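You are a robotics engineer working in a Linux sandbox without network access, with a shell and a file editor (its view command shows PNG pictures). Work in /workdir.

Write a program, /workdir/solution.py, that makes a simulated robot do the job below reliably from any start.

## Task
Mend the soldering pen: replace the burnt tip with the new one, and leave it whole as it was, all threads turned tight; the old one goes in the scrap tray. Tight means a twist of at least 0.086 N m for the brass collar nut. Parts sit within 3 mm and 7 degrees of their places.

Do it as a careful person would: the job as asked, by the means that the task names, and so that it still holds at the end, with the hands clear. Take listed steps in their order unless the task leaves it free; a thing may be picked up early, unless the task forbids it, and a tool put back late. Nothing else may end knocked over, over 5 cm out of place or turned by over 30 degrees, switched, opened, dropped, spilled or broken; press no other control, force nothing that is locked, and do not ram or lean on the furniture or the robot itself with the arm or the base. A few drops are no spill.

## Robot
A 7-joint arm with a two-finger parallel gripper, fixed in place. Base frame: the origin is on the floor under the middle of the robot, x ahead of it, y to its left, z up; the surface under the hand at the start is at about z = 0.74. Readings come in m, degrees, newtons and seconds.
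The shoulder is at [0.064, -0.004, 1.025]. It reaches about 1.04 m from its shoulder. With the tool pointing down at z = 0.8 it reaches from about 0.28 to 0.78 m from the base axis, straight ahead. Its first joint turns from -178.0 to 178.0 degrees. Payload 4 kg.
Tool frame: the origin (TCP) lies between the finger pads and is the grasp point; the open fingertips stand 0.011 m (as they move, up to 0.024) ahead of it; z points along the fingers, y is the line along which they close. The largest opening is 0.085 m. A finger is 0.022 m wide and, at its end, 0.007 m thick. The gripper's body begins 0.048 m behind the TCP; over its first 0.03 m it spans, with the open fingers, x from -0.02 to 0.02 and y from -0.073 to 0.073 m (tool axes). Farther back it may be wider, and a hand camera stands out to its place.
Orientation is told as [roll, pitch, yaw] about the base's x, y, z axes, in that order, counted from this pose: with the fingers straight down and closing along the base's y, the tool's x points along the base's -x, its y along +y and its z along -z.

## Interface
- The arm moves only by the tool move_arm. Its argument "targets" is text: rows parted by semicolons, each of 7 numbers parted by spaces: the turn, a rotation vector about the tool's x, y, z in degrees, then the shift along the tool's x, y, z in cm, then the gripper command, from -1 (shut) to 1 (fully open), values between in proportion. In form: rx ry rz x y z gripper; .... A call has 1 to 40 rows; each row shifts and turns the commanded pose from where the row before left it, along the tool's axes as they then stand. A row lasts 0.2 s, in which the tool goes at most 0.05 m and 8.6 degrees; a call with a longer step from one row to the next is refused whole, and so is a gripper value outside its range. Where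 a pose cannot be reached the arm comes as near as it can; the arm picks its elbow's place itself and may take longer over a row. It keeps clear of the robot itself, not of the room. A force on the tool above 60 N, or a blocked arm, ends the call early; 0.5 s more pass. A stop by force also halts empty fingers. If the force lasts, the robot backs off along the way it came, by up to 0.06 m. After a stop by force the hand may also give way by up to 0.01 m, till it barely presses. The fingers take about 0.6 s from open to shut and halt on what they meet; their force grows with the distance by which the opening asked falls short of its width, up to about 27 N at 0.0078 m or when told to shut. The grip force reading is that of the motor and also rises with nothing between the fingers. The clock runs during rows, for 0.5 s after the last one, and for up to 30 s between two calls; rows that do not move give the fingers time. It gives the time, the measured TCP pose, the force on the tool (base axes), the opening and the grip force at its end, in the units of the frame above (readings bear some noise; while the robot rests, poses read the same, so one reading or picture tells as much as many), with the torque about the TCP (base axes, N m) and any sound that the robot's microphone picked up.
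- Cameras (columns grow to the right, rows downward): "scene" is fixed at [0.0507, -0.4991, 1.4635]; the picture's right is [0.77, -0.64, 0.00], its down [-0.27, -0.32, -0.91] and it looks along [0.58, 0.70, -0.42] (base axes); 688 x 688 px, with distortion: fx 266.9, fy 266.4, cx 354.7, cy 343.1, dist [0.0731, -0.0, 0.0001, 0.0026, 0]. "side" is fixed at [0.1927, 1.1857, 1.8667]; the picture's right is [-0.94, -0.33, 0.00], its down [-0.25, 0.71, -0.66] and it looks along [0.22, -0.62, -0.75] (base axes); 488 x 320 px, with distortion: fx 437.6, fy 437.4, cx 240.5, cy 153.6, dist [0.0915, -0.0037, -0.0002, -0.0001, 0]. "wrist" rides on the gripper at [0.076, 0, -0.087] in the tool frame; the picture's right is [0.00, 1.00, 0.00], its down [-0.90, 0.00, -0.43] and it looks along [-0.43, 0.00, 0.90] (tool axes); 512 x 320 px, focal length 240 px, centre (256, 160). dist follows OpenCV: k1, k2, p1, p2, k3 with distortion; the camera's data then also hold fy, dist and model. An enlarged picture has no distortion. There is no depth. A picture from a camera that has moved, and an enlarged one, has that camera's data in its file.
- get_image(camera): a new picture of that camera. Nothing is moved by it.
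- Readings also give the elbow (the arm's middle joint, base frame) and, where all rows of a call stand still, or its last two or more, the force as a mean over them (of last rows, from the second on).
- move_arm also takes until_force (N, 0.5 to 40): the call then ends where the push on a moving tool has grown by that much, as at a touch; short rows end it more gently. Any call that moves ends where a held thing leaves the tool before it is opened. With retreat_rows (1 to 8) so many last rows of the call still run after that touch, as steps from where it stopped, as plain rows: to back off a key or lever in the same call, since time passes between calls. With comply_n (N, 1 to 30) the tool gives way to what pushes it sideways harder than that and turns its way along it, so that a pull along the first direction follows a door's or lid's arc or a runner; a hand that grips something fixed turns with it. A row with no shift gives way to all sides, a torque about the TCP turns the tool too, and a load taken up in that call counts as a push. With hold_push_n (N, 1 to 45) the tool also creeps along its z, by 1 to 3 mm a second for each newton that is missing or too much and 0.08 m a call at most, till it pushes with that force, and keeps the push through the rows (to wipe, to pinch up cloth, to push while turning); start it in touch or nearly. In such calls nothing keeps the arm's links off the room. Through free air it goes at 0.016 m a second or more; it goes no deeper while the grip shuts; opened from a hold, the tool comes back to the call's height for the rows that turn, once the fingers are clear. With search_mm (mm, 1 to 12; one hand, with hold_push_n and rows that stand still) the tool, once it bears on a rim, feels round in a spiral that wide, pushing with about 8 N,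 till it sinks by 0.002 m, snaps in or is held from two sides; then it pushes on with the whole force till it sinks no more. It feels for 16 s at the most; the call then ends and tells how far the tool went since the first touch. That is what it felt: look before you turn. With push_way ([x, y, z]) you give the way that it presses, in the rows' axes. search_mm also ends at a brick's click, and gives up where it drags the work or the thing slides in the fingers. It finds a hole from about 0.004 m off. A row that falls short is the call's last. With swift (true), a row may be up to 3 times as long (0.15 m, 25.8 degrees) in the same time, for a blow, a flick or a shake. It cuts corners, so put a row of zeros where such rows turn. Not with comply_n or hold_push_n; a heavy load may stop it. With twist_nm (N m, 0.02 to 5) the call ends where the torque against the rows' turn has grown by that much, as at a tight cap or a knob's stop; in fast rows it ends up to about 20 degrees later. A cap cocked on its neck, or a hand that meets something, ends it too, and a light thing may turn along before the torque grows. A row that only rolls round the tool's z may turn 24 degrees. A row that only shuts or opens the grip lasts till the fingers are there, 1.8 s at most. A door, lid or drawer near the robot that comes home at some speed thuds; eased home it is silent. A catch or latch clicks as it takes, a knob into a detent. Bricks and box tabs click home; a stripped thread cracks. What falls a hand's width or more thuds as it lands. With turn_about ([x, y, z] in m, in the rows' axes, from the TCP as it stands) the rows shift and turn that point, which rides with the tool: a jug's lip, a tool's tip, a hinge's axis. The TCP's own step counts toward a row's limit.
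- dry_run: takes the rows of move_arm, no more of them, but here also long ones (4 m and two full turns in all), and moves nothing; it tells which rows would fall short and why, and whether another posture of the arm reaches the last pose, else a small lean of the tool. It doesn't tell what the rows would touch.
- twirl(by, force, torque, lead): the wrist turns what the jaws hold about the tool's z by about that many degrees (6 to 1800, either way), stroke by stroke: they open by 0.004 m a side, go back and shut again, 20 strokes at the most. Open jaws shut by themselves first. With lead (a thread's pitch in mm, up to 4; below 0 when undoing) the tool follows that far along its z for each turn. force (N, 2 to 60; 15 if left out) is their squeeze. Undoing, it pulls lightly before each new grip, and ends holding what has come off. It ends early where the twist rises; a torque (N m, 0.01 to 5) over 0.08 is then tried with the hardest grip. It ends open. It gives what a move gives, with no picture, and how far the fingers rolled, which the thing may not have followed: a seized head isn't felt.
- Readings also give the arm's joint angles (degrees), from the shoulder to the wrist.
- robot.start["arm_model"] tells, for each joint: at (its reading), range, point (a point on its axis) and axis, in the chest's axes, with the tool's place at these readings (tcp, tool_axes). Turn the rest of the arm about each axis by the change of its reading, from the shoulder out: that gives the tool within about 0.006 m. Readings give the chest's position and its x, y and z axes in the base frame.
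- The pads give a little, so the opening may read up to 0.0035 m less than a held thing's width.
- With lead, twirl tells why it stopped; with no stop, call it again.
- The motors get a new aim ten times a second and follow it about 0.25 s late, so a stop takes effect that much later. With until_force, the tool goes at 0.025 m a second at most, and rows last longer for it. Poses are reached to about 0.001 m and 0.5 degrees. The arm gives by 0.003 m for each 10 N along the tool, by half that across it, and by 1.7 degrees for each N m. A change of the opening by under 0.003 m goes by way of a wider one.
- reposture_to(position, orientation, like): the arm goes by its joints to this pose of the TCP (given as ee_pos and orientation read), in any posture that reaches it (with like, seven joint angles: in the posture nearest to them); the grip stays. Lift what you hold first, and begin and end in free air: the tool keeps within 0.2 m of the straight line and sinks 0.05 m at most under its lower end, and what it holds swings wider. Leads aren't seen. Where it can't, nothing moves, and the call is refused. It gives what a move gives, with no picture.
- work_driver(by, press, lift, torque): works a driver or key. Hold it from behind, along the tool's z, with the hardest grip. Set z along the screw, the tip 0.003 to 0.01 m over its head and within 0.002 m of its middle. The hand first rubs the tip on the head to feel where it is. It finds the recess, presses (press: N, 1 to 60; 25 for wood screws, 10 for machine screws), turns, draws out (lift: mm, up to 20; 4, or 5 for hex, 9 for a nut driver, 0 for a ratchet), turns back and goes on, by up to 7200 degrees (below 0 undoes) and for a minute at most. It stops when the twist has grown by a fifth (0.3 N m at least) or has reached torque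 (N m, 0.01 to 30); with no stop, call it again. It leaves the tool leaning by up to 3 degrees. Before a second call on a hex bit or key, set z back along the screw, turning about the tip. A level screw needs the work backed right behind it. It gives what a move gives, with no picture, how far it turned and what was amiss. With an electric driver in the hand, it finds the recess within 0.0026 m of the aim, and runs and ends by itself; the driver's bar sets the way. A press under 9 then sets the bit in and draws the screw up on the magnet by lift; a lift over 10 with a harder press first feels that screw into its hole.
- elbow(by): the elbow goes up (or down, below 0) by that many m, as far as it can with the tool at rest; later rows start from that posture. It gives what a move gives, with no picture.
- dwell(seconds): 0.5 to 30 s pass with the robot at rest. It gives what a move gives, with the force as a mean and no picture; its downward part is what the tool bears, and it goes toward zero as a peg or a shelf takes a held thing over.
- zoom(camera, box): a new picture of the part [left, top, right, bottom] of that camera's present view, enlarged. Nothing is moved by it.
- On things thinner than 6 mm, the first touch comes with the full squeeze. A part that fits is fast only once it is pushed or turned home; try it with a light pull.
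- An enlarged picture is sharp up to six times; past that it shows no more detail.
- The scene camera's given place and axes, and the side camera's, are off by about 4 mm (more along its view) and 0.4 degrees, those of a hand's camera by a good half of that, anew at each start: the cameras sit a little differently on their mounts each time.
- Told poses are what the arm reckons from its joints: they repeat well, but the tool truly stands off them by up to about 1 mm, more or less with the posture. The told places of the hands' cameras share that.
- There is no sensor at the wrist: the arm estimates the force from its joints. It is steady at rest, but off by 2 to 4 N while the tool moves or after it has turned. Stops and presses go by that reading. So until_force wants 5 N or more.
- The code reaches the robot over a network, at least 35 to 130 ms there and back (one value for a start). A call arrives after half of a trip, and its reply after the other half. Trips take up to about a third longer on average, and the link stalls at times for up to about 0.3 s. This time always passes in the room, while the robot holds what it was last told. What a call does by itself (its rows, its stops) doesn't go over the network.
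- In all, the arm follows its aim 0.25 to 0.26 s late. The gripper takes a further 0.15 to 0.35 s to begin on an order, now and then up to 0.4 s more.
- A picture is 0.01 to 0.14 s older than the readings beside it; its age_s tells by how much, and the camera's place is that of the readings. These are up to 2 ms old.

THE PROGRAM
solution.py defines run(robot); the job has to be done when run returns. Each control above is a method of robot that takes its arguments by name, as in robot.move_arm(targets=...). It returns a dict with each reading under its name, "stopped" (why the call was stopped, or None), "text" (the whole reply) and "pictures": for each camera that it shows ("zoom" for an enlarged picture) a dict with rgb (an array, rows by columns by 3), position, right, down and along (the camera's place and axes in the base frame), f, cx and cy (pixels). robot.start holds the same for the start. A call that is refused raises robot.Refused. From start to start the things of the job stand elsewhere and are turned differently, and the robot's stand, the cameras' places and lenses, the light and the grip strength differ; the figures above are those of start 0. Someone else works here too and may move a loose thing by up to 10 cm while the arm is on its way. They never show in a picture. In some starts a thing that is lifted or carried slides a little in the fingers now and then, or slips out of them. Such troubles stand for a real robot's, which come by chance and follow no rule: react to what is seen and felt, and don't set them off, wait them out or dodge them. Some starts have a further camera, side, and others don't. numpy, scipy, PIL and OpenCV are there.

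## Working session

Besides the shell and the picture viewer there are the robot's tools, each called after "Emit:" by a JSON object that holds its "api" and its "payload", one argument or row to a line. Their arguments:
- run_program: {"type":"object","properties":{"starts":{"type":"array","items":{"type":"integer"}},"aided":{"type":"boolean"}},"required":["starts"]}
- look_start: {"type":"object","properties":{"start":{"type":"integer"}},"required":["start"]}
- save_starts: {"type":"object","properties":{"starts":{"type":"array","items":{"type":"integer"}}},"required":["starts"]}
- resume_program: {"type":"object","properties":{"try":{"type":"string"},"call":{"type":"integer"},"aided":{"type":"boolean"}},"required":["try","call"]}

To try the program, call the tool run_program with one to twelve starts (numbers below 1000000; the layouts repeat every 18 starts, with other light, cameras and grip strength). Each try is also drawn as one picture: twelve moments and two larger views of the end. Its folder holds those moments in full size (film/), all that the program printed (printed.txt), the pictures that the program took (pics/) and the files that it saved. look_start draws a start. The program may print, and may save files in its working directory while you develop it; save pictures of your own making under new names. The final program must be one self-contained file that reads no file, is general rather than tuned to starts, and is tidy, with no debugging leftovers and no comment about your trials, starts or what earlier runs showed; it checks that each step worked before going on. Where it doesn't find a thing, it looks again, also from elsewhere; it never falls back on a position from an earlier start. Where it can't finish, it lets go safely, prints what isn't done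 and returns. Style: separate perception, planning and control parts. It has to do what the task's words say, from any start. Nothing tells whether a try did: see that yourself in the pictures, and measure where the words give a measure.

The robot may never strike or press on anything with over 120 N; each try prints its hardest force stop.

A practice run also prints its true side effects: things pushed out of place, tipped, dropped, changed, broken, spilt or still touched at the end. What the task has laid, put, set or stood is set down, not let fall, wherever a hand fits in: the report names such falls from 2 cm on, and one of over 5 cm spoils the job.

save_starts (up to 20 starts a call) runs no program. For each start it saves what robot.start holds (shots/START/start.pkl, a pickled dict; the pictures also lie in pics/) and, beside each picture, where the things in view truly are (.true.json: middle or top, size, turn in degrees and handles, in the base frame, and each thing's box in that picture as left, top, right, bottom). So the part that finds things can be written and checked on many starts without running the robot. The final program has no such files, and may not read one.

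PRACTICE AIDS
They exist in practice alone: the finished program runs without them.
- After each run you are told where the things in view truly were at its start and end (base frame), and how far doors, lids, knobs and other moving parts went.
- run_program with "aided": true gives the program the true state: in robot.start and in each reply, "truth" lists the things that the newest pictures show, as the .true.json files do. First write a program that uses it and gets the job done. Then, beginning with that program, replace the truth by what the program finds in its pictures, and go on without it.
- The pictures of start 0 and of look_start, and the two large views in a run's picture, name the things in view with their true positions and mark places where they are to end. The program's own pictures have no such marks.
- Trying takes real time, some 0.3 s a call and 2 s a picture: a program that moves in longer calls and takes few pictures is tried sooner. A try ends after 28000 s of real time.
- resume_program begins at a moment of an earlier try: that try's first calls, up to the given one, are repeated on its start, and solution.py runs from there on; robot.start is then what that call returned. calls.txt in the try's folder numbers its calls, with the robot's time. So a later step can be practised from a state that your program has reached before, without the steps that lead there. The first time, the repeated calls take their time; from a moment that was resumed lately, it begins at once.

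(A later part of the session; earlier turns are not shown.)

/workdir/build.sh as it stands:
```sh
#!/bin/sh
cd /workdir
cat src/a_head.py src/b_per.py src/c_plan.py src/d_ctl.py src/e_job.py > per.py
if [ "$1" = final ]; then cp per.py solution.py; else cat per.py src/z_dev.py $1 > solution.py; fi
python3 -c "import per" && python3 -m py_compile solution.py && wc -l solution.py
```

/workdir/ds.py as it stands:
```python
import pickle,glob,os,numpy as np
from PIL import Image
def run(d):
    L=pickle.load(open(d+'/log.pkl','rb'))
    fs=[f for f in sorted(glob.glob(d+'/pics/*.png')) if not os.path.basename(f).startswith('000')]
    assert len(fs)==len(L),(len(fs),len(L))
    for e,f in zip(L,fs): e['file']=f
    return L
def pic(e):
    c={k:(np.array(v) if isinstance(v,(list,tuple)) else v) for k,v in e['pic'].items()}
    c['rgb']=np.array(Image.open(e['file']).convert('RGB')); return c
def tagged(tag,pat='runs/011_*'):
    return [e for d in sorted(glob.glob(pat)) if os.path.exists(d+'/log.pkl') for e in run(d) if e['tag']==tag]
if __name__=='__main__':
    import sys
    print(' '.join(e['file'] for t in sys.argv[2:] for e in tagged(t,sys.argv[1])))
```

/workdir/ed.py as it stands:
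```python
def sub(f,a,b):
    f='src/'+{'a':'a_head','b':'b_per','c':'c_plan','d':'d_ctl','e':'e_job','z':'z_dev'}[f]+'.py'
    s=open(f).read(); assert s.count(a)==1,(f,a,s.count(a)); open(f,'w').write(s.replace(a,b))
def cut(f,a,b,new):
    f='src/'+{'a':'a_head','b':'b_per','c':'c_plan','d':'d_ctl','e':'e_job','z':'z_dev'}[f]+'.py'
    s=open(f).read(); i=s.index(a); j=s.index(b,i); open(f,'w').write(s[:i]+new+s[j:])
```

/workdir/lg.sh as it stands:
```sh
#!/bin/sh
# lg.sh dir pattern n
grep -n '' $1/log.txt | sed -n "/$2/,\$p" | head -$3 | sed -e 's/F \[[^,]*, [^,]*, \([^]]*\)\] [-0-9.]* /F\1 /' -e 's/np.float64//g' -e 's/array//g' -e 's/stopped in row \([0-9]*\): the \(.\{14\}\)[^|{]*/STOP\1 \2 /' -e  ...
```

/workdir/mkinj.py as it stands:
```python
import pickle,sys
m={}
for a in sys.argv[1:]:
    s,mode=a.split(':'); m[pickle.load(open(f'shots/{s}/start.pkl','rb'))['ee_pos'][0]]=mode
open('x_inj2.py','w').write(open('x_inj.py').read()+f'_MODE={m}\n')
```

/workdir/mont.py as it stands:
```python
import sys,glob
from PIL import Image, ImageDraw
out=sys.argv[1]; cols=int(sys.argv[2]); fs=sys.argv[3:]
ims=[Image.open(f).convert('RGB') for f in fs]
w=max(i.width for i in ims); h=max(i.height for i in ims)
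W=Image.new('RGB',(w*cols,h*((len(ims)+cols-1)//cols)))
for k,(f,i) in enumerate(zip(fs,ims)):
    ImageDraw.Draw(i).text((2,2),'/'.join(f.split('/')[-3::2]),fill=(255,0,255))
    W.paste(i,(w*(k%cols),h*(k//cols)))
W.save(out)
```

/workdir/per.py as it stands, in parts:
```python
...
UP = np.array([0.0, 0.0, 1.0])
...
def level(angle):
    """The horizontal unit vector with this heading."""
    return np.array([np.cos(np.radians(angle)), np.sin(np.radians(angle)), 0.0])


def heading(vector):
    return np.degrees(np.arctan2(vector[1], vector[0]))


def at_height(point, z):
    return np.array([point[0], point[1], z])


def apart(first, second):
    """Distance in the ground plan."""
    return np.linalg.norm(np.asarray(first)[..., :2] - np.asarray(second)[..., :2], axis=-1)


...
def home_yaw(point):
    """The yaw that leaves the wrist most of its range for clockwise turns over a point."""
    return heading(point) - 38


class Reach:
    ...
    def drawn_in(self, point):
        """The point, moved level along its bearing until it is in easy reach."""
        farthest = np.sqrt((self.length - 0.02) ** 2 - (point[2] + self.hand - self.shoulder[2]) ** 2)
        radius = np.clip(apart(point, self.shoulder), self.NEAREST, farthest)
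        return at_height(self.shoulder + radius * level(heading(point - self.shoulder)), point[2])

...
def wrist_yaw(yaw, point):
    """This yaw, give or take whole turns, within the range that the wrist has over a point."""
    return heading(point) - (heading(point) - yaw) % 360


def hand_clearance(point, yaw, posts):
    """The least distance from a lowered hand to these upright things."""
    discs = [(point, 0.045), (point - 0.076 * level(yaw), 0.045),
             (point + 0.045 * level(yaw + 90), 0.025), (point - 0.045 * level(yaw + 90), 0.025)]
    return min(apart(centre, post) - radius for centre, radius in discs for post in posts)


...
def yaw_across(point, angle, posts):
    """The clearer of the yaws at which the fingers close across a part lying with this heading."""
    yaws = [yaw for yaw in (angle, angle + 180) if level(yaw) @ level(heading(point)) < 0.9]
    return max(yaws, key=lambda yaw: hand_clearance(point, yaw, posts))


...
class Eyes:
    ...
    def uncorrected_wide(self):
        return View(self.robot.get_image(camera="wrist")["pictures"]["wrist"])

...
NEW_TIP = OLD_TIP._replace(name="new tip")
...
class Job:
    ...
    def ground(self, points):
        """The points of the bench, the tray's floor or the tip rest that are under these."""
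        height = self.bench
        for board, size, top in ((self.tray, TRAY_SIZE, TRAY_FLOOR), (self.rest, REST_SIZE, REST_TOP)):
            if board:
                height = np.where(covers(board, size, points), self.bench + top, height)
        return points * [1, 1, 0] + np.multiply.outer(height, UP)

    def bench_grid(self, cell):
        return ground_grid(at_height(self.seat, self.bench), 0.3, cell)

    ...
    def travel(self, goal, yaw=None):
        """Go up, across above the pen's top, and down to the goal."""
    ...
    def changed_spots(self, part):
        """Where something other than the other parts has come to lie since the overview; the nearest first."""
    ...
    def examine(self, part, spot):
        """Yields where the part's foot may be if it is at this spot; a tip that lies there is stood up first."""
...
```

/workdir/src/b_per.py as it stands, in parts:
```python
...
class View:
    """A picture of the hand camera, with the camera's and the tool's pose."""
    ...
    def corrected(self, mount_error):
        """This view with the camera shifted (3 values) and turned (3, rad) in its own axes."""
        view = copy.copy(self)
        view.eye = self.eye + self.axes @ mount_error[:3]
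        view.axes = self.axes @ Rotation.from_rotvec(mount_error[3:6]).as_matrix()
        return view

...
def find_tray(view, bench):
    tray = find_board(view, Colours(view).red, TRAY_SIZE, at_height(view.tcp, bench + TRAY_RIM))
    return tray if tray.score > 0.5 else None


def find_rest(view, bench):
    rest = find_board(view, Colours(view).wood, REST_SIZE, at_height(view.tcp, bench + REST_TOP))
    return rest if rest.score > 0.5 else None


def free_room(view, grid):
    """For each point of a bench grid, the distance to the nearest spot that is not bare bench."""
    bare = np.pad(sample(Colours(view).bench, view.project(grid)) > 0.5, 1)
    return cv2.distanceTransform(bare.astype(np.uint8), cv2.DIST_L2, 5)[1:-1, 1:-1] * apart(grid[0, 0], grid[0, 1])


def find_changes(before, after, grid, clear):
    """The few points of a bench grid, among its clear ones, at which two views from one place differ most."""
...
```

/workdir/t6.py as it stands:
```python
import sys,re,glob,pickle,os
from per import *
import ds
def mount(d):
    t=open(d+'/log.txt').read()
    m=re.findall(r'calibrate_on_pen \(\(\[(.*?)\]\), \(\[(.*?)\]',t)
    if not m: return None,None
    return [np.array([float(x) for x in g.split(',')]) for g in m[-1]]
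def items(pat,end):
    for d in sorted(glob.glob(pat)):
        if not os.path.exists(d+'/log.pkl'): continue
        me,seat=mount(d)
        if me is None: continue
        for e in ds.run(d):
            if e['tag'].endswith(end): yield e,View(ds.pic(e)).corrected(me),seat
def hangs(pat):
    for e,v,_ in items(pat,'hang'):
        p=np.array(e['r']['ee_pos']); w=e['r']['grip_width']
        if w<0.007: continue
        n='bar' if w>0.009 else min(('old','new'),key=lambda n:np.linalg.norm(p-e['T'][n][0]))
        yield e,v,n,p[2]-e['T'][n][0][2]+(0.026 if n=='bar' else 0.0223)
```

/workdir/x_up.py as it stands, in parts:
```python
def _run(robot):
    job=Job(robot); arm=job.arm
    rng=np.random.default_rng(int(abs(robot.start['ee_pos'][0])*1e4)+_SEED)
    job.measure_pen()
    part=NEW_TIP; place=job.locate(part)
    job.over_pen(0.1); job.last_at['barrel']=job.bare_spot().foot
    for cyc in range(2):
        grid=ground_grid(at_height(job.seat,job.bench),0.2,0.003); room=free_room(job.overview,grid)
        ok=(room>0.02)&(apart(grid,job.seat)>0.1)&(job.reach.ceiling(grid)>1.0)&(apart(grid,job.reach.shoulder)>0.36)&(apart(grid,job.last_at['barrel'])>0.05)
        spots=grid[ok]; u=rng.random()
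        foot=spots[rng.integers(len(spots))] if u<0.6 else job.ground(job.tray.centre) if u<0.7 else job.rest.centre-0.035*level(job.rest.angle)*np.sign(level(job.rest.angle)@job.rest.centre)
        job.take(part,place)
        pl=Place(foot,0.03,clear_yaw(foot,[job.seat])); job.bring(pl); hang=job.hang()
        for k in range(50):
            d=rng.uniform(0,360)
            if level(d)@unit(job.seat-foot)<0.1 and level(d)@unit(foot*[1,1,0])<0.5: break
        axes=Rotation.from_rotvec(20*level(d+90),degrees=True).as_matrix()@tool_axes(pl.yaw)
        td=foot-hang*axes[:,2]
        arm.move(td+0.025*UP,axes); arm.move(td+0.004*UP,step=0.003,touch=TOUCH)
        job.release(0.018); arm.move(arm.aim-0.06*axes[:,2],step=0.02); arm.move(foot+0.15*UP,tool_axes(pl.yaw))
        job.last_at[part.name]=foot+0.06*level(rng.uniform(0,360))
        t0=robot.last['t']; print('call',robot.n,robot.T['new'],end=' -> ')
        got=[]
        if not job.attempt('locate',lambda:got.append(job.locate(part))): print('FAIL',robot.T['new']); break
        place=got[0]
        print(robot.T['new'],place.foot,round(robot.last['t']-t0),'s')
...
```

```bash
cd /workdir && ./lg.sh runs/030_start54 '## take' 30 230; echo; ./lg.sh runs/030_start43 'sight_lying' 64 200 | grep -v 'dwel'; echo; ./lg.sh runs/030_start44 'sight_lying' 50 200 | grep -v dwel
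```

```text
54:## take new tip Place(foot=([0.462 , 0.5874, 0.75 ]), depth=0.012, yaw=(13.803856663149155)) 
55:32 move 53.1 [0.4633, 0.5889, 0.8328] [0.3, -0.1, 13.4] F0.8 w 0.0344 0.0 [-19, 18, 134] 
56:33 move 54.1 [0.4631, 0.5876, 0.7968] [0.0, 0.1, 13.9] F-0.4 w 0.0344 0.1 [-19, 18, 134] 
57:34 move 55.8 [0.4622, 0.5873, 0.7768] [0.0, 0.2, 13.9] F1.8 w 0.0344 0.0 [-19, 18, 134] 12 
58:## grip new tip 
59:35 move 57.2 [0.4622, 0.5874, 0.7769] [0.0, 0.2, 13.9] F1.4 w 0.008 22.3 [-19, 18, 134] | new ([0.461, 0.588, 0.773], -85.0, 0)
60:## work_free 
61:36 move 59.0 [0.4622, 0.5875, 0.7954] [0.1, 0.1, 13.9] F0.0 w 0.008 22.7 [-19, 18, 134] 6 | new ([0.461, 0.588, 0.791], -85.0, 0)
62:37 move 60.9 [0.4619, 0.5874, 0.8238] [0.1, 0.1, 13.9] F-0.4 w 0.008 22.5 [-19, 18, 134] 12 | new ([0.461, 0.588, 0.82], -85.0, 0)
63:## hang 
64:38 dwel 62.0 [0.4618, 0.5874, 0.8236] [0.0, 0.2, 13.9] F-0.1 w 0.008 22.7 [-19, 18, 134] | new ([0.461, 0.588, 0.819], -85.0, 0)
65:39 zoom [159, 155, 347, 273] 
66: > measure_hang ((0.02698759734572206), (0.7576007094846501))
67:## bring Place(foot=([0.4954, 0.5899, 0.75 ]), depth=0.03, yaw=(11.978170188229456)) 
68:40 move 64.8 [0.4691, 0.593, 0.7742] [1.1, -0.9, 12.2] F44.9 w 0.008 22.8 [-19, 18, 132] | new ([0.467, 0.594, 0.772], -87.0, 1) | rest ([0.537, 0.6, 0.751], -85.0, 0)
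69:## hang 
70:41 dwel 66.0 [0.4691, 0.593, 0.7742] [1.1, -0.9, 12.2] F44.9 w 0.008 23.3 [-19, 18, 132] 
71:42 zoom [158, 154, 347, 272] 
72: > measure_hang ((0.02475527206827798), (0.7478499104517606))
73:!! bring Setback('the new tip slid down in the fingers')

117:## sight_lying [0.3813 0.1193 0.7401] 
118:## come_beside_pen [0.3813 0.1193 0.8401] -20.621621568374582 
119:69 move 99.9 [0.3814, 0.1185, 0.84] [0.1, 0.0, -20.8] F0.1 w 0.034 0.0 [-1, 1, 138] 
121:71 zoom [184, 103, 327, 192] 
122: > locate_lying_tip (([0.3822, 0.1172, 0.7401]), (194.63337798269552), (0.5521850019520559))
123:## shift_lying new tip [0.404 0.1229 0.7401] 194.63337798269552 [0.4502 0.2097 0.7401] 294.4099007338577 
124:## come_beside_pen [0.3923 0.1199 0.8136] 194.63337798269552 
125:72 move 110.1 [0.3918, 0.1198, 0.8133] [0.1, -0.2, -165.6] F1.7 w 0.034 0.1 [8, -8, 2] 
126:## pinch new tip 
127:73 move 111.2 [0.3916, 0.1198, 0.8134] [0.1, -0.2, -165.6] F1.7 w 0.018 0.1 [8, -8, 2] 
128:74 move 111.9 [0.3918, 0.1196, 0.7933] [0.1, -0.3, -165.6] F2.1 w 0.018 0.1 [7, -8, 3] | new ([0.397, 0.166, 0.744], -94.0, 91)
130:76 move 115.1 [0.3933, 0.12, 0.7644] [0.0, -0.1, -165.6] F3.3 w 0.018 0.0 [6, -9, 4] 6 
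131:77 move 116.8 [0.3934, 0.1201, 0.7641] [0.0, 0.0, -165.6] F0.8 w 0.0 21.1 [6, -9, 4] 
132:!! pinch Setback('the fingers missed the lying new tip')
133:!! shift_lying Setback('the fingers missed the lying new tip')
134:## free_hand 
135:78 move 118.0 [0.3931, 0.1202, 0.7633] [0.0, 0.0, -165.6] F2.2 w 0.034 0.1 [6, -9, 4] 
136:## examine new tip [0.4622 0.3277 0.7401] 
137:79 move 125.9 [0.3934, 0.3306, 0.9998] [0.0, 0.1, 1.7] F-1.8 w 0.034 0.1 [-20, 9, 129] 
139:81 zoom [206, 120, 298, 178] 
140: > locate_upright (([0.4587, 0.3053, 0.7501]), (0.16670690259879198))
141: > locate_lying_tip (([0.4424, 0.3211, 0.7501]), (258.00432676974935), (0.08081575776311292))
142:## search new tip [0.3636 0.0899 0.7401] 
143:82 get_image 
144: > find_board Board(centre=([0.5201, 0.3299, 0.7501]), angle=3, score=(0.9370280146211521))
145:## sight new tip 0.025 
147:84 zoom [208, 123, 294, 177] 
148: > locate_upright (([0.4322, 0.3028, 0.7501]), (0.2279636945334624))
150:86 zoom [211, 200, 296, 253] 
151: > locate_upright (([0.5755, 0.3123, 0.7501]), (0.17322901289580728))
153:88 zoom [24, 51, 116, 109] 
154: > locate_upright (([0.3636, 0.0899, 0.7401]), (0.008508345084058455))
155:89 move 136.7 [0.4056, 0.1013, 1.0696] [0.2, 0.1, -24.0] F-3.6 w 0.034 0.0 [-11, 1, 138] 
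156:90 get_image 
157: > find_board Board(centre=([0.5207, 0.3299, 0.7501]), angle=4, score=(0.9013817695370516))
158:## sight new tip 0.025 
160:92 zoom [360, 40, 445, 94] 
161: > locate_upright (([0.4455, 0.3156, 0.7501]), (0.2002274122123292))
163:94 zoom [379, 117, 465, 170] 
164: > locate_upright (([0.6024, 0.3141, 0.7501]), (0.059212440642989805))
166:96 zoom [194, 50, 280, 103] 
167: > locate_upright (([0.337 , 0.0819, 0.7401]), (0.04438385381856997))
168:97 move 143.4 [0.3311, 0.2376, 1.0697] [0.1, 0.0, -2.4] F-2.8 w 0.034 0.1 [-23, 3, 133] 
169:98 get_image 
170: > find_board Board(centre=([0.4739, 0.3282, 0.7501]), angle=4, score=(0.5496560269806098))
171:## sight new tip 0.025 
173:100 zoom [264, 114, 350, 167] 
174: > locate_upright (([0.4188, 0.342 , 0.7501]), (0.1816742038605149))
176:102 zoom [266, 180, 351, 234] 
177: > locate_upright (([0.5663, 0.3102, 0.7501]), (0.34899987230789137))
179:104 zoom [126, 95, 211, 148] 
180: > locate_upright (([0.3392, 0.0755, 0.7401]), (0.05938223586612123))

117:## sight_lying [0.3561 0.3129 0.7397] 
118:## come_beside_pen [0.3561 0.3129 0.8397] 3.299273510646195 
119:69 move 105.5 [0.3553, 0.3126, 0.839] [0.0, -0.1, 3.1] F-1.1 w 0.034 0.1 [-1, 1, 136] 
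121:71 zoom [185, 106, 326, 194] 
122: > locate_lying_tip (([0.3546, 0.3118, 0.7397]), (141.28916866259968), (0.5341830987075333))
123:## shift_lying new tip [0.3722 0.2977 0.7397] 141.28916866259968 [0.3805 0.1893 0.7397] 293.58551110313294 
124:## come_beside_pen [0.3628 0.3052 0.8132] 321.28916866259965 
125:72 move 112.8 [0.3623, 0.3048, 0.8116] [-0.2, -0.2, -38.7] F0.6 w 0.034 0.0 [6, -5, 101] 
126:## pinch new tip 
127:73 move 114.0 [0.3622, 0.3051, 0.8128] [-0.1, -0.2, -38.7] F0.5 w 0.0181 0.1 [6, -5, 101] 
128:74 move 114.7 [0.362, 0.3049, 0.7921] [-0.2, -0.2, -38.7] F1.3 w 0.0181 0.0 [5, -5, 101] 
130:76 move 117.9 [0.3626, 0.3058, 0.7639] [-0.1, -0.2, -38.7] F0.1 w 0.0181 0.1 [4, -5, 101] 6 | new ([0.355, 0.315, 0.744], 57.0, 90)
131:77 move 119.1 [0.3628, 0.3059, 0.7639] [-0.1, -0.1, -38.7] F1.0 w 0.008 24.8 [4, -5, 101] | new ([0.354, 0.314, 0.744], 51.0, 90)
132:78 move 120.8 [0.3623, 0.3058, 0.7931] [-0.1, -0.2, -38.7] F-2.4 w 0.008 25.5 [4, -4, 100] | new ([0.353, 0.313, 0.773], 51.0, 90)
133:79 move 129.4 [0.3759, 0.2166, 1.0199] [0.0, 0.2, 162.3] F0.4 w 0.008 24.7 [37, -8, -43] | new ([0.387, 0.213, 1.0], -108.0, 90)
134:80 move 134.8 [0.3806, 0.1897, 0.793] [-0.1, 0.0, 113.6] F1.4 w 0.008 25.0 [31, -33, -64] | new ([0.385, 0.18, 0.773], -157.0, 90)
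135:## set_down [0.3805 0.1893 0.7632] 
136:81 move 135.5 [0.3802, 0.1894, 0.7827] [-0.1, 0.0, 113.6] F0.4 w 0.008 24.9 [29, -34, -63] | new ([0.385, 0.18, 0.763], -157.0, 90)
138:83 move 139.0 [0.3805, 0.1895, 0.764] [-0.1, 0.0, 113.6] F0.2 w 0.008 24.8 [27, -36, -61] 6 STOP8 force on the t | new ([0.385, 0.179, 0.744], -157.0, 90)
139:84 move 140.2 [0.3805, 0.1895, 0.764] [-0.1, 0.0, 113.6] F0.1 w 0.034 0.0 [27, -36, -61] 
140:85 move 141.5 [0.3803, 0.1893, 0.8432] [-0.1, 0.0, 113.6] F-0.6 w 0.034 0.0 [36, -26, -70] 
141:## sight_lying [0.3845 0.1801 0.7397] 
142:## come_beside_pen [0.3845 0.1801 0.8397] -12.894341865888105 
143:86 move 150.1 [0.3842, 0.1808, 0.9111] [-0.2, 0.2, -13.0] F-3.6 w 0.034 0.0 [12, -5, 143] 
144:87 move 151.0 [0.3837, 0.1804, 0.8395] [-0.1, 0.2, -13.0] F-2.7 w 0.034 0.1 [10, -7, 145] 
146:89 zoom [186, 106, 326, 193] 
147: > locate_lying_tip (([0.3847, 0.1789, 0.7397]), (293.8102647443905), (0.7181507417117774))
148:## swing_upright new tip [0.3756 0.1995 0.7397] 293.8102647443905 
149:90 move 158.4 [0.3881, 0.1723, 0.8618] [-0.1, 0.1, -66.1] F-0.3 w 0.034 0.0 [18, -11, 98] 
150:## pinch new tip 
151:91 move 159.6 [0.3879, 0.1721, 0.8618] [-0.1, 0.1, -66.1] F-0.5 w 0.0181 0.1 [18, -11, 98] 
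152:92 move 161.7 [0.3882, 0.1727, 0.7921] [-0.2, 55.2, -66.3] F-1.9 w 0.0181 0.0 [-20, -37, 151] | new ([0.313, 0.167, 0.744], -172.0, 90)
154:94 move 164.9 [0.3875, 0.172, 0.7621] [-0.2, 55.2, -66.3] F1.0 w 0.0181 0.0 [-20, -36, 153] 6 
155:95 move 166.6 [0.3875, 0.172, 0.7622] [-0.1, 55.2, -66.3] F-1.2 w 0.0 20.0 [-20, -36, 153] 
156:!! pinch Setback('the fingers missed the lying new tip')
157:!! swing_upright Setback('the fingers missed the lying new tip')
158:## free_hand 
159:96 move 168.0 [0.3875, 0.172, 0.7622] [-0.1, 55.2, -66.3] F-1.5 w 0.034 0.0 [-20, -36, 153] 
160:## examine new tip [0.3865 0.5813 0.7397] 
161:97 move 173.7 [0.3184, 0.559, 0.9986] [-0.1, 0.0, 22.2] F-2.5 w 0.034 0.1 [-13, 9, 133] 
163:99 zoom [207, 123, 298, 180] 
164: > locate_upright (([0.3724, 0.5732, 0.7497]), (0.1584929179811885))
165: > locate_lying_tip (([0.3889, 0.5991, 0.7497]), (153.93553185273427), (0.32792875480850714))
166:## search new tip [0.3805 0.1895 0.764 ] 
```

```bash
cd /workdir && tail -22 runs/030_start43/log.txt | grep -v 'dwel\|zoom' | cut -c1-260; echo; grep -n -A8 'changed_spots' runs/030_start44/log.txt | cut -c1-260 | tail -22; python3 - <<'E'
import ds
L=ds.run('runs/030_start44'); fs=[e['file'] for e in L if e['tag'].endswith('changed_spots') or (e['tag'].endswith('inspect_pen') and 'wrist' in e['file'])]
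import os; os.system('python3 mont.py m.png 2 '+' '.join(fs))
E
```

```text
   > locate_upright (([0.3636, 0.0899, 0.7401]), (0.013801539878098242))
129 move 175.2 [0.4472, -0.2512, 1.0685] [0.1, 0.3, -67.4] F [1.7, 1.3, -2.6] 0.11 w 0.034 0.1 [17, -6, 151]    
130 get_image  
   > find_board Board(centre=([ 0.5215, -0.687 ,  0.7501]), angle=149, score=(0.3088995152835249))
## sight new tip 0.025 
   > locate_upright (([0.4488, 0.3277, 0.7501]), 0.0)
   > locate_upright (([0.5886, 0.335 , 0.7501]), 0.0)
   > locate_upright (([0.3636, 0.0899, 0.7401]), 0.0)
137 move 184.3 [0.0918, -0.1034, 1.0687] [0.1, -0.3, 27.5] F [0.4, -0.7, -2.9] 0.27 w 0.034 0.1 [-156, 21, 174]   {'out of reach, approached as far as the arm can': "row 16 (row 16: the arm would meet the robot's body; short by 0.017 m and 4.0 degrees)"} 
!! search Setback('the arm did not get there (out of reach, approached as far as the arm can)')
!! locate Setback('the arm did not get there (out of reach, approached as far as the arm can)')
## free_hand 
## locate new tip 
138 move 185.4 [0.0948, -0.1002, 1.0688] [0.0, 0.4, 30.7] F [-0.5, 0.4, -3.8] 0.26 w 0.034 0.1 [-156, 20, 175]   {'out of reach, approached as far as the arm can': "row 3 (row 3: the arm would meet the robot's body; short by 0.005 m and 4.0 degrees)"} 
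!! locate Setback('the arm did not get there (out of reach, approached as far as the arm can)')
## free_hand 

99:## changed_spots new tip 
100-61 move 90.8 [0.4629, 0.4012, 1.1108] [-0.1, -0.1, 2.8] F [1.0, -0.8, -1.6] 0.11 w 0.034 0.0 [-1, 1, 138]    
101-62 elbo 91.6 [0.4627, 0.4012, 1.111] [-0.1, -0.1, 2.9] F [0.8, -1.0, -1.9] 0.09 w 0.034 0.1 [-1, 1, 138]   {'out of reach, approached as far as the arm can': 'row 1'} 
102-63 get_image  
103-   > find_board Board(centre=([0.4951, 0.2286, 0.7577]), angle=15, score=(0.9527677137614347))
104-   > find_board Board(centre=([0.4467, 0.5507, 0.7497]), angle=159, score=(0.9385150628624149))
105-   > find_changes [[0.3625 0.3133 0.7397]  [0.3865 0.5813 0.7397]]
106-## examine new tip [0.3625 0.3133 0.7397] 
107-64 move 94.9 [0.2911, 0.3099, 0.9988] [-0.1, -0.3, 8.4] F [1.1, -0.3, -0.9] 0.06 w 0.034 0.1 [-5, 2, 134]    
--
287:## changed_spots new tip 
288-171 move 248.4 [0.4621, 0.4012, 1.1108] [0.1, 0.0, 2.7] F [-0.4, 2.7, -2.9] -0.4 w 0.034 0.1 [-14, 9, 134]    
289-172 elbo 249.3 [0.462, 0.401, 1.1109] [0.1, -0.1, 2.7] F [-0.5, 2.5, -3.0] -0.38 w 0.034 0.1 [-14, 9, 134]   {'out of reach, approached as far as the arm can': 'row 1'} 
290-173 get_image  
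291-   > find_board Board(centre=([0.4939, 0.2294, 0.7577]), angle=15, score=(0.9500340409440573))
292-   > find_board Board(centre=([0.4466, 0.5502, 0.7497]), angle=159, score=(0.9452413319766793))
293-   > find_changes [[0.3865 0.5813 0.7397]]
294-## examine new tip [0.3865 0.5813 0.7397] 
295-174 move 252.8 [0.3193, 0.5595, 0.9996] [-0.2, 0.2, 22.1] F [-1.4, 2.1, -1.7] -0.21 w 0.034 0.0 [-16, 12, 132]    
```

View /workdir/m.png

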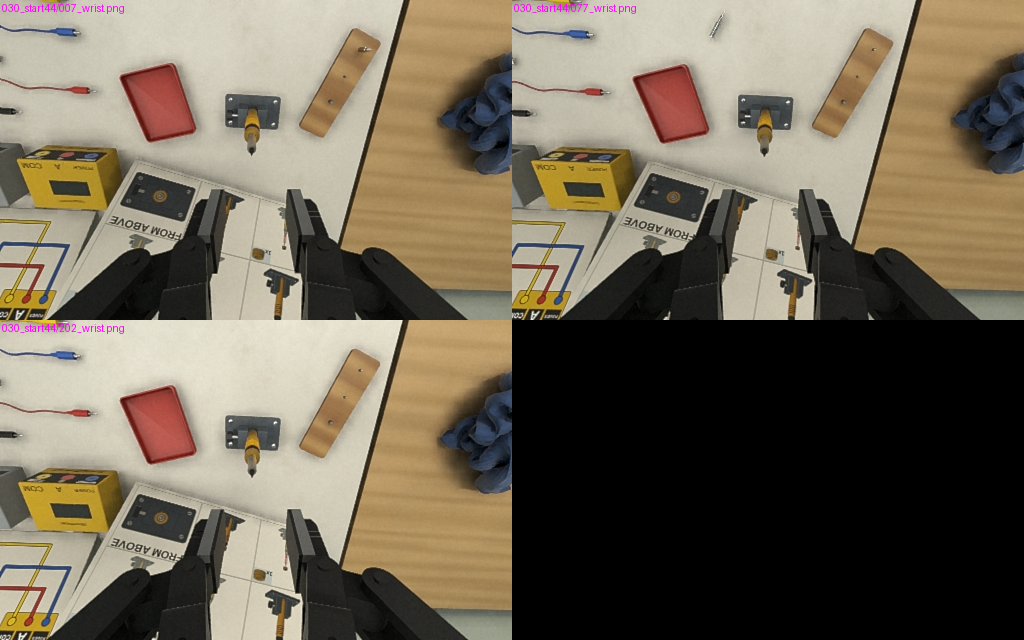

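```bash
cd /workdir && cat > e4.py <<'E'
from ed import sub,cut
cut('c','def yaw_across','def choose_parking','''def yaw_across(point, angle, posts):
    """The clearer of the yaws at which the fingers close across a part lying with this heading."""
    yaws = np.clip(wrist_yaw(np.array([angle, angle + 180]), point), heading(point) - 345, heading(point) - 15)
    return max(yaws, key=lambda yaw: hand_clearance(point, yaw, posts))


def lookouts(centre, height):
    """Places from which to look for something: first over the centre, then round it."""
    for radius, bearing in ((0, 0), (0.15, 90), (0.15, -90), (0.15, 180), (0.35, 90), (0.35, -90)):
        yield at_height(centre + radius * level(heading(centre) + bearing), height)


''')
sub('e','        yaw += new_angle - angle\n','        yaw = new_angle + 180 * round((yaw - angle) / 180)\n')
sub('e','''self.seat = self.tray = self.rest = self.overview = None
        self.load = self.tight_rise = self.hardest_grip = None
        self.last_at = {}''','''self.seat = self.tray = self.rest = None
        self.load = self.tight_rise = self.hardest_grip = None
        self.overviews, self.last_at = [], {}''')
sub('e','''    def changed_spots(self, part):
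        """Where something other than the other parts has come to lie since the overview; the nearest first."""
        self.travel(self.overview.tcp)''','''    def changed_spots(self, part, overview):
        """Where something other than the other parts has come to lie since an overview; the nearest first."""
        self.travel(overview.tcp)''')
sub('e','''        self.tray, self.rest = find_tray(view, self.bench) or self.tray, find_rest(view, self.bench) or self.rest
        grid = self.bench_grid(0.002)
        clear = (free_room(self.overview, grid) > 0.006) | (self.ground(grid)[..., 2] > self.bench)
        spots = find_changes(self.overview, view,''','''        self.note_boards(view)
        grid = self.bench_grid(0.002)
        clear = (free_room(overview, grid) > 0.006) | (self.ground(grid)[..., 2] > self.bench)
        spots = find_changes(overview, view,''')
sub('e','''        for spot in self.changed_spots(part):
            yield from self.examine(part, spot)''','''        for overview in self.overviews:
            for spot in self.changed_spots(part, overview):
                yield from self.examine(part, spot)''')
sub('e','self.travel(self.overview.tcp)','self.travel(self.overviews[0].tcp)')
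sub('e','''        self.eyes.mount_error, self.seat, self.overview = mount_error, seat, overview.corrected(mount_error)
        self.tray, self.rest = find_tray(self.overview, self.bench), find_rest(self.overview, self.bench)
''','''        self.eyes.mount_error, self.seat = mount_error, seat
        self.overviews = [view.corrected(mount_error) for view in (overview, foreground)]
        self.note_boards(self.overviews[0])
''')
sub('e','''        self.travel(self.reach.drawn_in(guess - 0.06 * level(home_yaw(guess)) + 0.21 * UP))
''','''        self.travel(self.reach.drawn_in(guess - 0.2 * level(heading(guess)) + 0.21 * UP))
        foreground = self.eyes.uncorrected_wide()
        self.travel(self.reach.drawn_in(guess - 0.06 * level(home_yaw(guess)) + 0.21 * UP))
''')
sub('e','''    def likely_feet(self, part, view):
        """Where a part may stand: where it was last, or on the pegs of the rest in this view."""
        if part is NEW_TIP:
            self.rest = find_rest(view, self.bench) or self.rest
''','''    def note_boards(self, view):
        self.tray = find_tray(view, self.bench) or self.tray
        self.rest = find_rest(view, self.bench) or self.rest

    def likely_feet(self, part, view):
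        """Where a part may stand: where it was last, or on the pegs of the rest in this view."""
        if part is NEW_TIP:
            self.note_boards(view)
''')
E
python3 e4.py; ./build.sh; python3 - <<'E'
import re,glob,numpy as np
# board scores against truth
from t6 import *
R={'tray':[],'rest':[]}
for d in sorted(glob.glob('runs/025_*'))[::2]+sorted(glob.glob('runs/030_*'))[:4]:
    me,seat=mount(d); L=ds.run(d); T=L[-1]['T']
    for e in L:
        if 'wrist' not in e['file']: continue
        v=View(ds.pic(e)).corrected(me)
        for n,f in(('tray',find_tray),('rest',find_rest)):
            b=f(v,seat[2]-0.16)
            if b and n in T: R[n].append((round(float(b.score),2),int(1e3*apart(b.centre,np.array(T[n][0])))))
for n,r in R.items():
    r.sort(); print(n,len(r),[x for x in r if x[0]<0.85 or x[1]>6])
E
```

```text
1361 solution.py
tray 144 [(0.5, 19), (0.51, 12), (0.51, 19), (0.53, 22), (0.54, 17), (0.55, 21), (0.55, 22), (0.56, 20), (0.57, 19), (0.57, 20), (0.58, 19), (0.58, 34), (0.64, 14), (0.65, 15), (0.67, 23), (0.69, 4), (0.71, 3), (0.76, 5), (0.78, 1), (0.78, 2), (0.78, 3), (0.78, 9), (0.79, 2), (0.79, 2), (0.79, 3), (0.79, 7), (0.81, 3), (0.81, 3), (0.81, 5), (0.81, 5), (0.81, 6), (0.82, 3), (0.82, 3), (0.82, 3), (0.83, 1), (0.83, 2), (0.83, 2), (0.84, 1), (0.84, 2), (0.84, 8), (0.84, 8), (0.84, 9)]
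rest 128 [(0.51, 0), (0.51, 0), (0.51, 4), (0.55, 47), (0.57, 2), (0.57, 36), (0.58, 533), (0.58, 534), (0.59, 72), (0.7, 1), (0.72, 0), (0.72, 1), (0.72, 3), (0.73, 0), (0.73, 1), (0.73, 10), (0.74, 4), (0.75, 4), (0.76, 1), (0.76, 2), (0.76, 2), (0.76, 2), (0.77, 3), (0.77, 4), (0.79, 0), (0.79, 1), (0.79, 1), (0.8, 1), (0.8, 6), (0.81, 2), (0.81, 3), (0.81, 4), (0.83, 3), (0.84, 0), (0.84, 0), (0.84, 1)]
```

```bash
cd /workdir && python3 - <<'E'
import re,glob
out={}
for d in sorted(glob.glob('runs/02[035]_*')+glob.glob('runs/019_*')):
    t=open(d+'/log.txt').read(); s=int(d.split('start')[1])
    m=re.findall(r'find_board Board\(centre=\(\[(.*?)\]\), angle=\S+, score=\((.*?)\)',t)
    r=[round(float(b),2) for a,b in m if abs(float(a.split(',')[2])-0.75)<0.003]
    y=[round(float(b),2) for a,b in m if abs(float(a.split(',')[2])-0.758)<0.003]
    out.setdefault(s%18,[]).append((r,min(y)))
for k in sorted(out): print(k,out[k])
E
```

```text
Traceback (most recent call last):
  File "<stdin>", line 8, in <module>
ValueError: min() iterable argument is empty
```

```bash
cd /workdir && python3 - <<'E'
import re,glob
out={}
for d in sorted(glob.glob('runs/02[035]_*')+glob.glob('runs/019_*')):
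    t=open(d+'/log.txt').read(); s=int(d.split('start')[1])
    m=re.findall(r'find_board Board\(centre=\(\[(.*?)\]\), angle=\S+, score=\((.*?)\)',t)
    r=[round(float(b),2) for a,b in m if abs(float(a.split(',')[2])-0.75)<0.003]
    y=[round(float(b),2) for a,b in m if abs(float(a.split(',')[2])-0.758)<0.003]
    if y: out.setdefault(s%18,[]).append((r[:2],min(y)))
for k in sorted(out): print(k,out[k])
E
```

```text
0 [([0.93, 0.92], 0.95), ([0.91, 0.93], 0.94)]
1 [([0.93, 0.92], 0.94), ([0.93, 0.93], 0.94)]
2 [([0.93, 0.92], 0.94), ([0.94, 0.93], 0.94)]
3 [([0.94, 0.94], 0.94), ([0.94, 0.94], 0.93), ([0.94, 0.94], 0.95)]
4 [([0.94, 0.94], 0.94), ([0.95, 0.94], 0.95)]
5 [([0.94, 0.94], 0.95), ([0.94, 0.92], 0.95)]
6 [([0.94, 0.94], 0.94), ([0.94, 0.94], 0.94), ([0.93, 0.94], 0.94)]
7 [([0.93], 0.96), ([0.93, 0.93], 0.94), ([0.94, 0.94], 0.94), ([0.93, 0.94], 0.94), ([0.94, 0.93], 0.94)]
8 [([0.94, 0.92], 0.94), ([0.93, 0.94], 0.94)]
9 [([0.93, 0.95], 0.94), ([0.93, 0.93], 0.93)]
10 [([0.93, 0.93], 0.94), ([0.94, 0.94], 0.94), ([0.93, 0.94], 0.94)]
11 [([0.94, 0.94], 0.94), ([0.94, 0.93], 0.94), ([0.94, 0.94], 0.94)]
12 [([0.93, 0.93], 0.94), ([0.93, 0.94], 0.94), ([0.93, 0.93], 0.94), ([0.94, 0.94], 0.94)]
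13 [([0.94, 0.93], 0.93), ([0.94, 0.94], 0.94), ([0.94, 0.94], 0.94)]
14 [([0.94, 0.93], 0.95), ([0.94, 0.93], 0.94)]
15 [([0.94, 0.94], 0.94), ([0.94, 0.94], 0.94)]
16 [([0.94, 0.94], 0.94), ([0.94, 0.94], 0.95), ([0.95, 0.95], 0.95)]
17 [([0.92, 0.93], 0.94), ([0.83, 0.94], 0.94)]
```

```bash
cd /workdir && python3 - <<'E'
from ed import sub
sub('b','tray.score > 0.5 ','tray.score > 0.65 '); sub('b','rest.score > 0.5 ','rest.score > 0.65 ')
E
sed -i 's/job.overview,/job.overviews[0],/' x_up.py; python3 mkinj.py 0:bar_mid 1:new_mid 2:old_mid 3:old_up 4:new_mid 5:old_mid 6:bar_mid 7:old_tray 8:moved 9:new_mid 10:new_up 11:old_mid && ./build.sh x_inj2.py
```

```text
1411 solution.py
```

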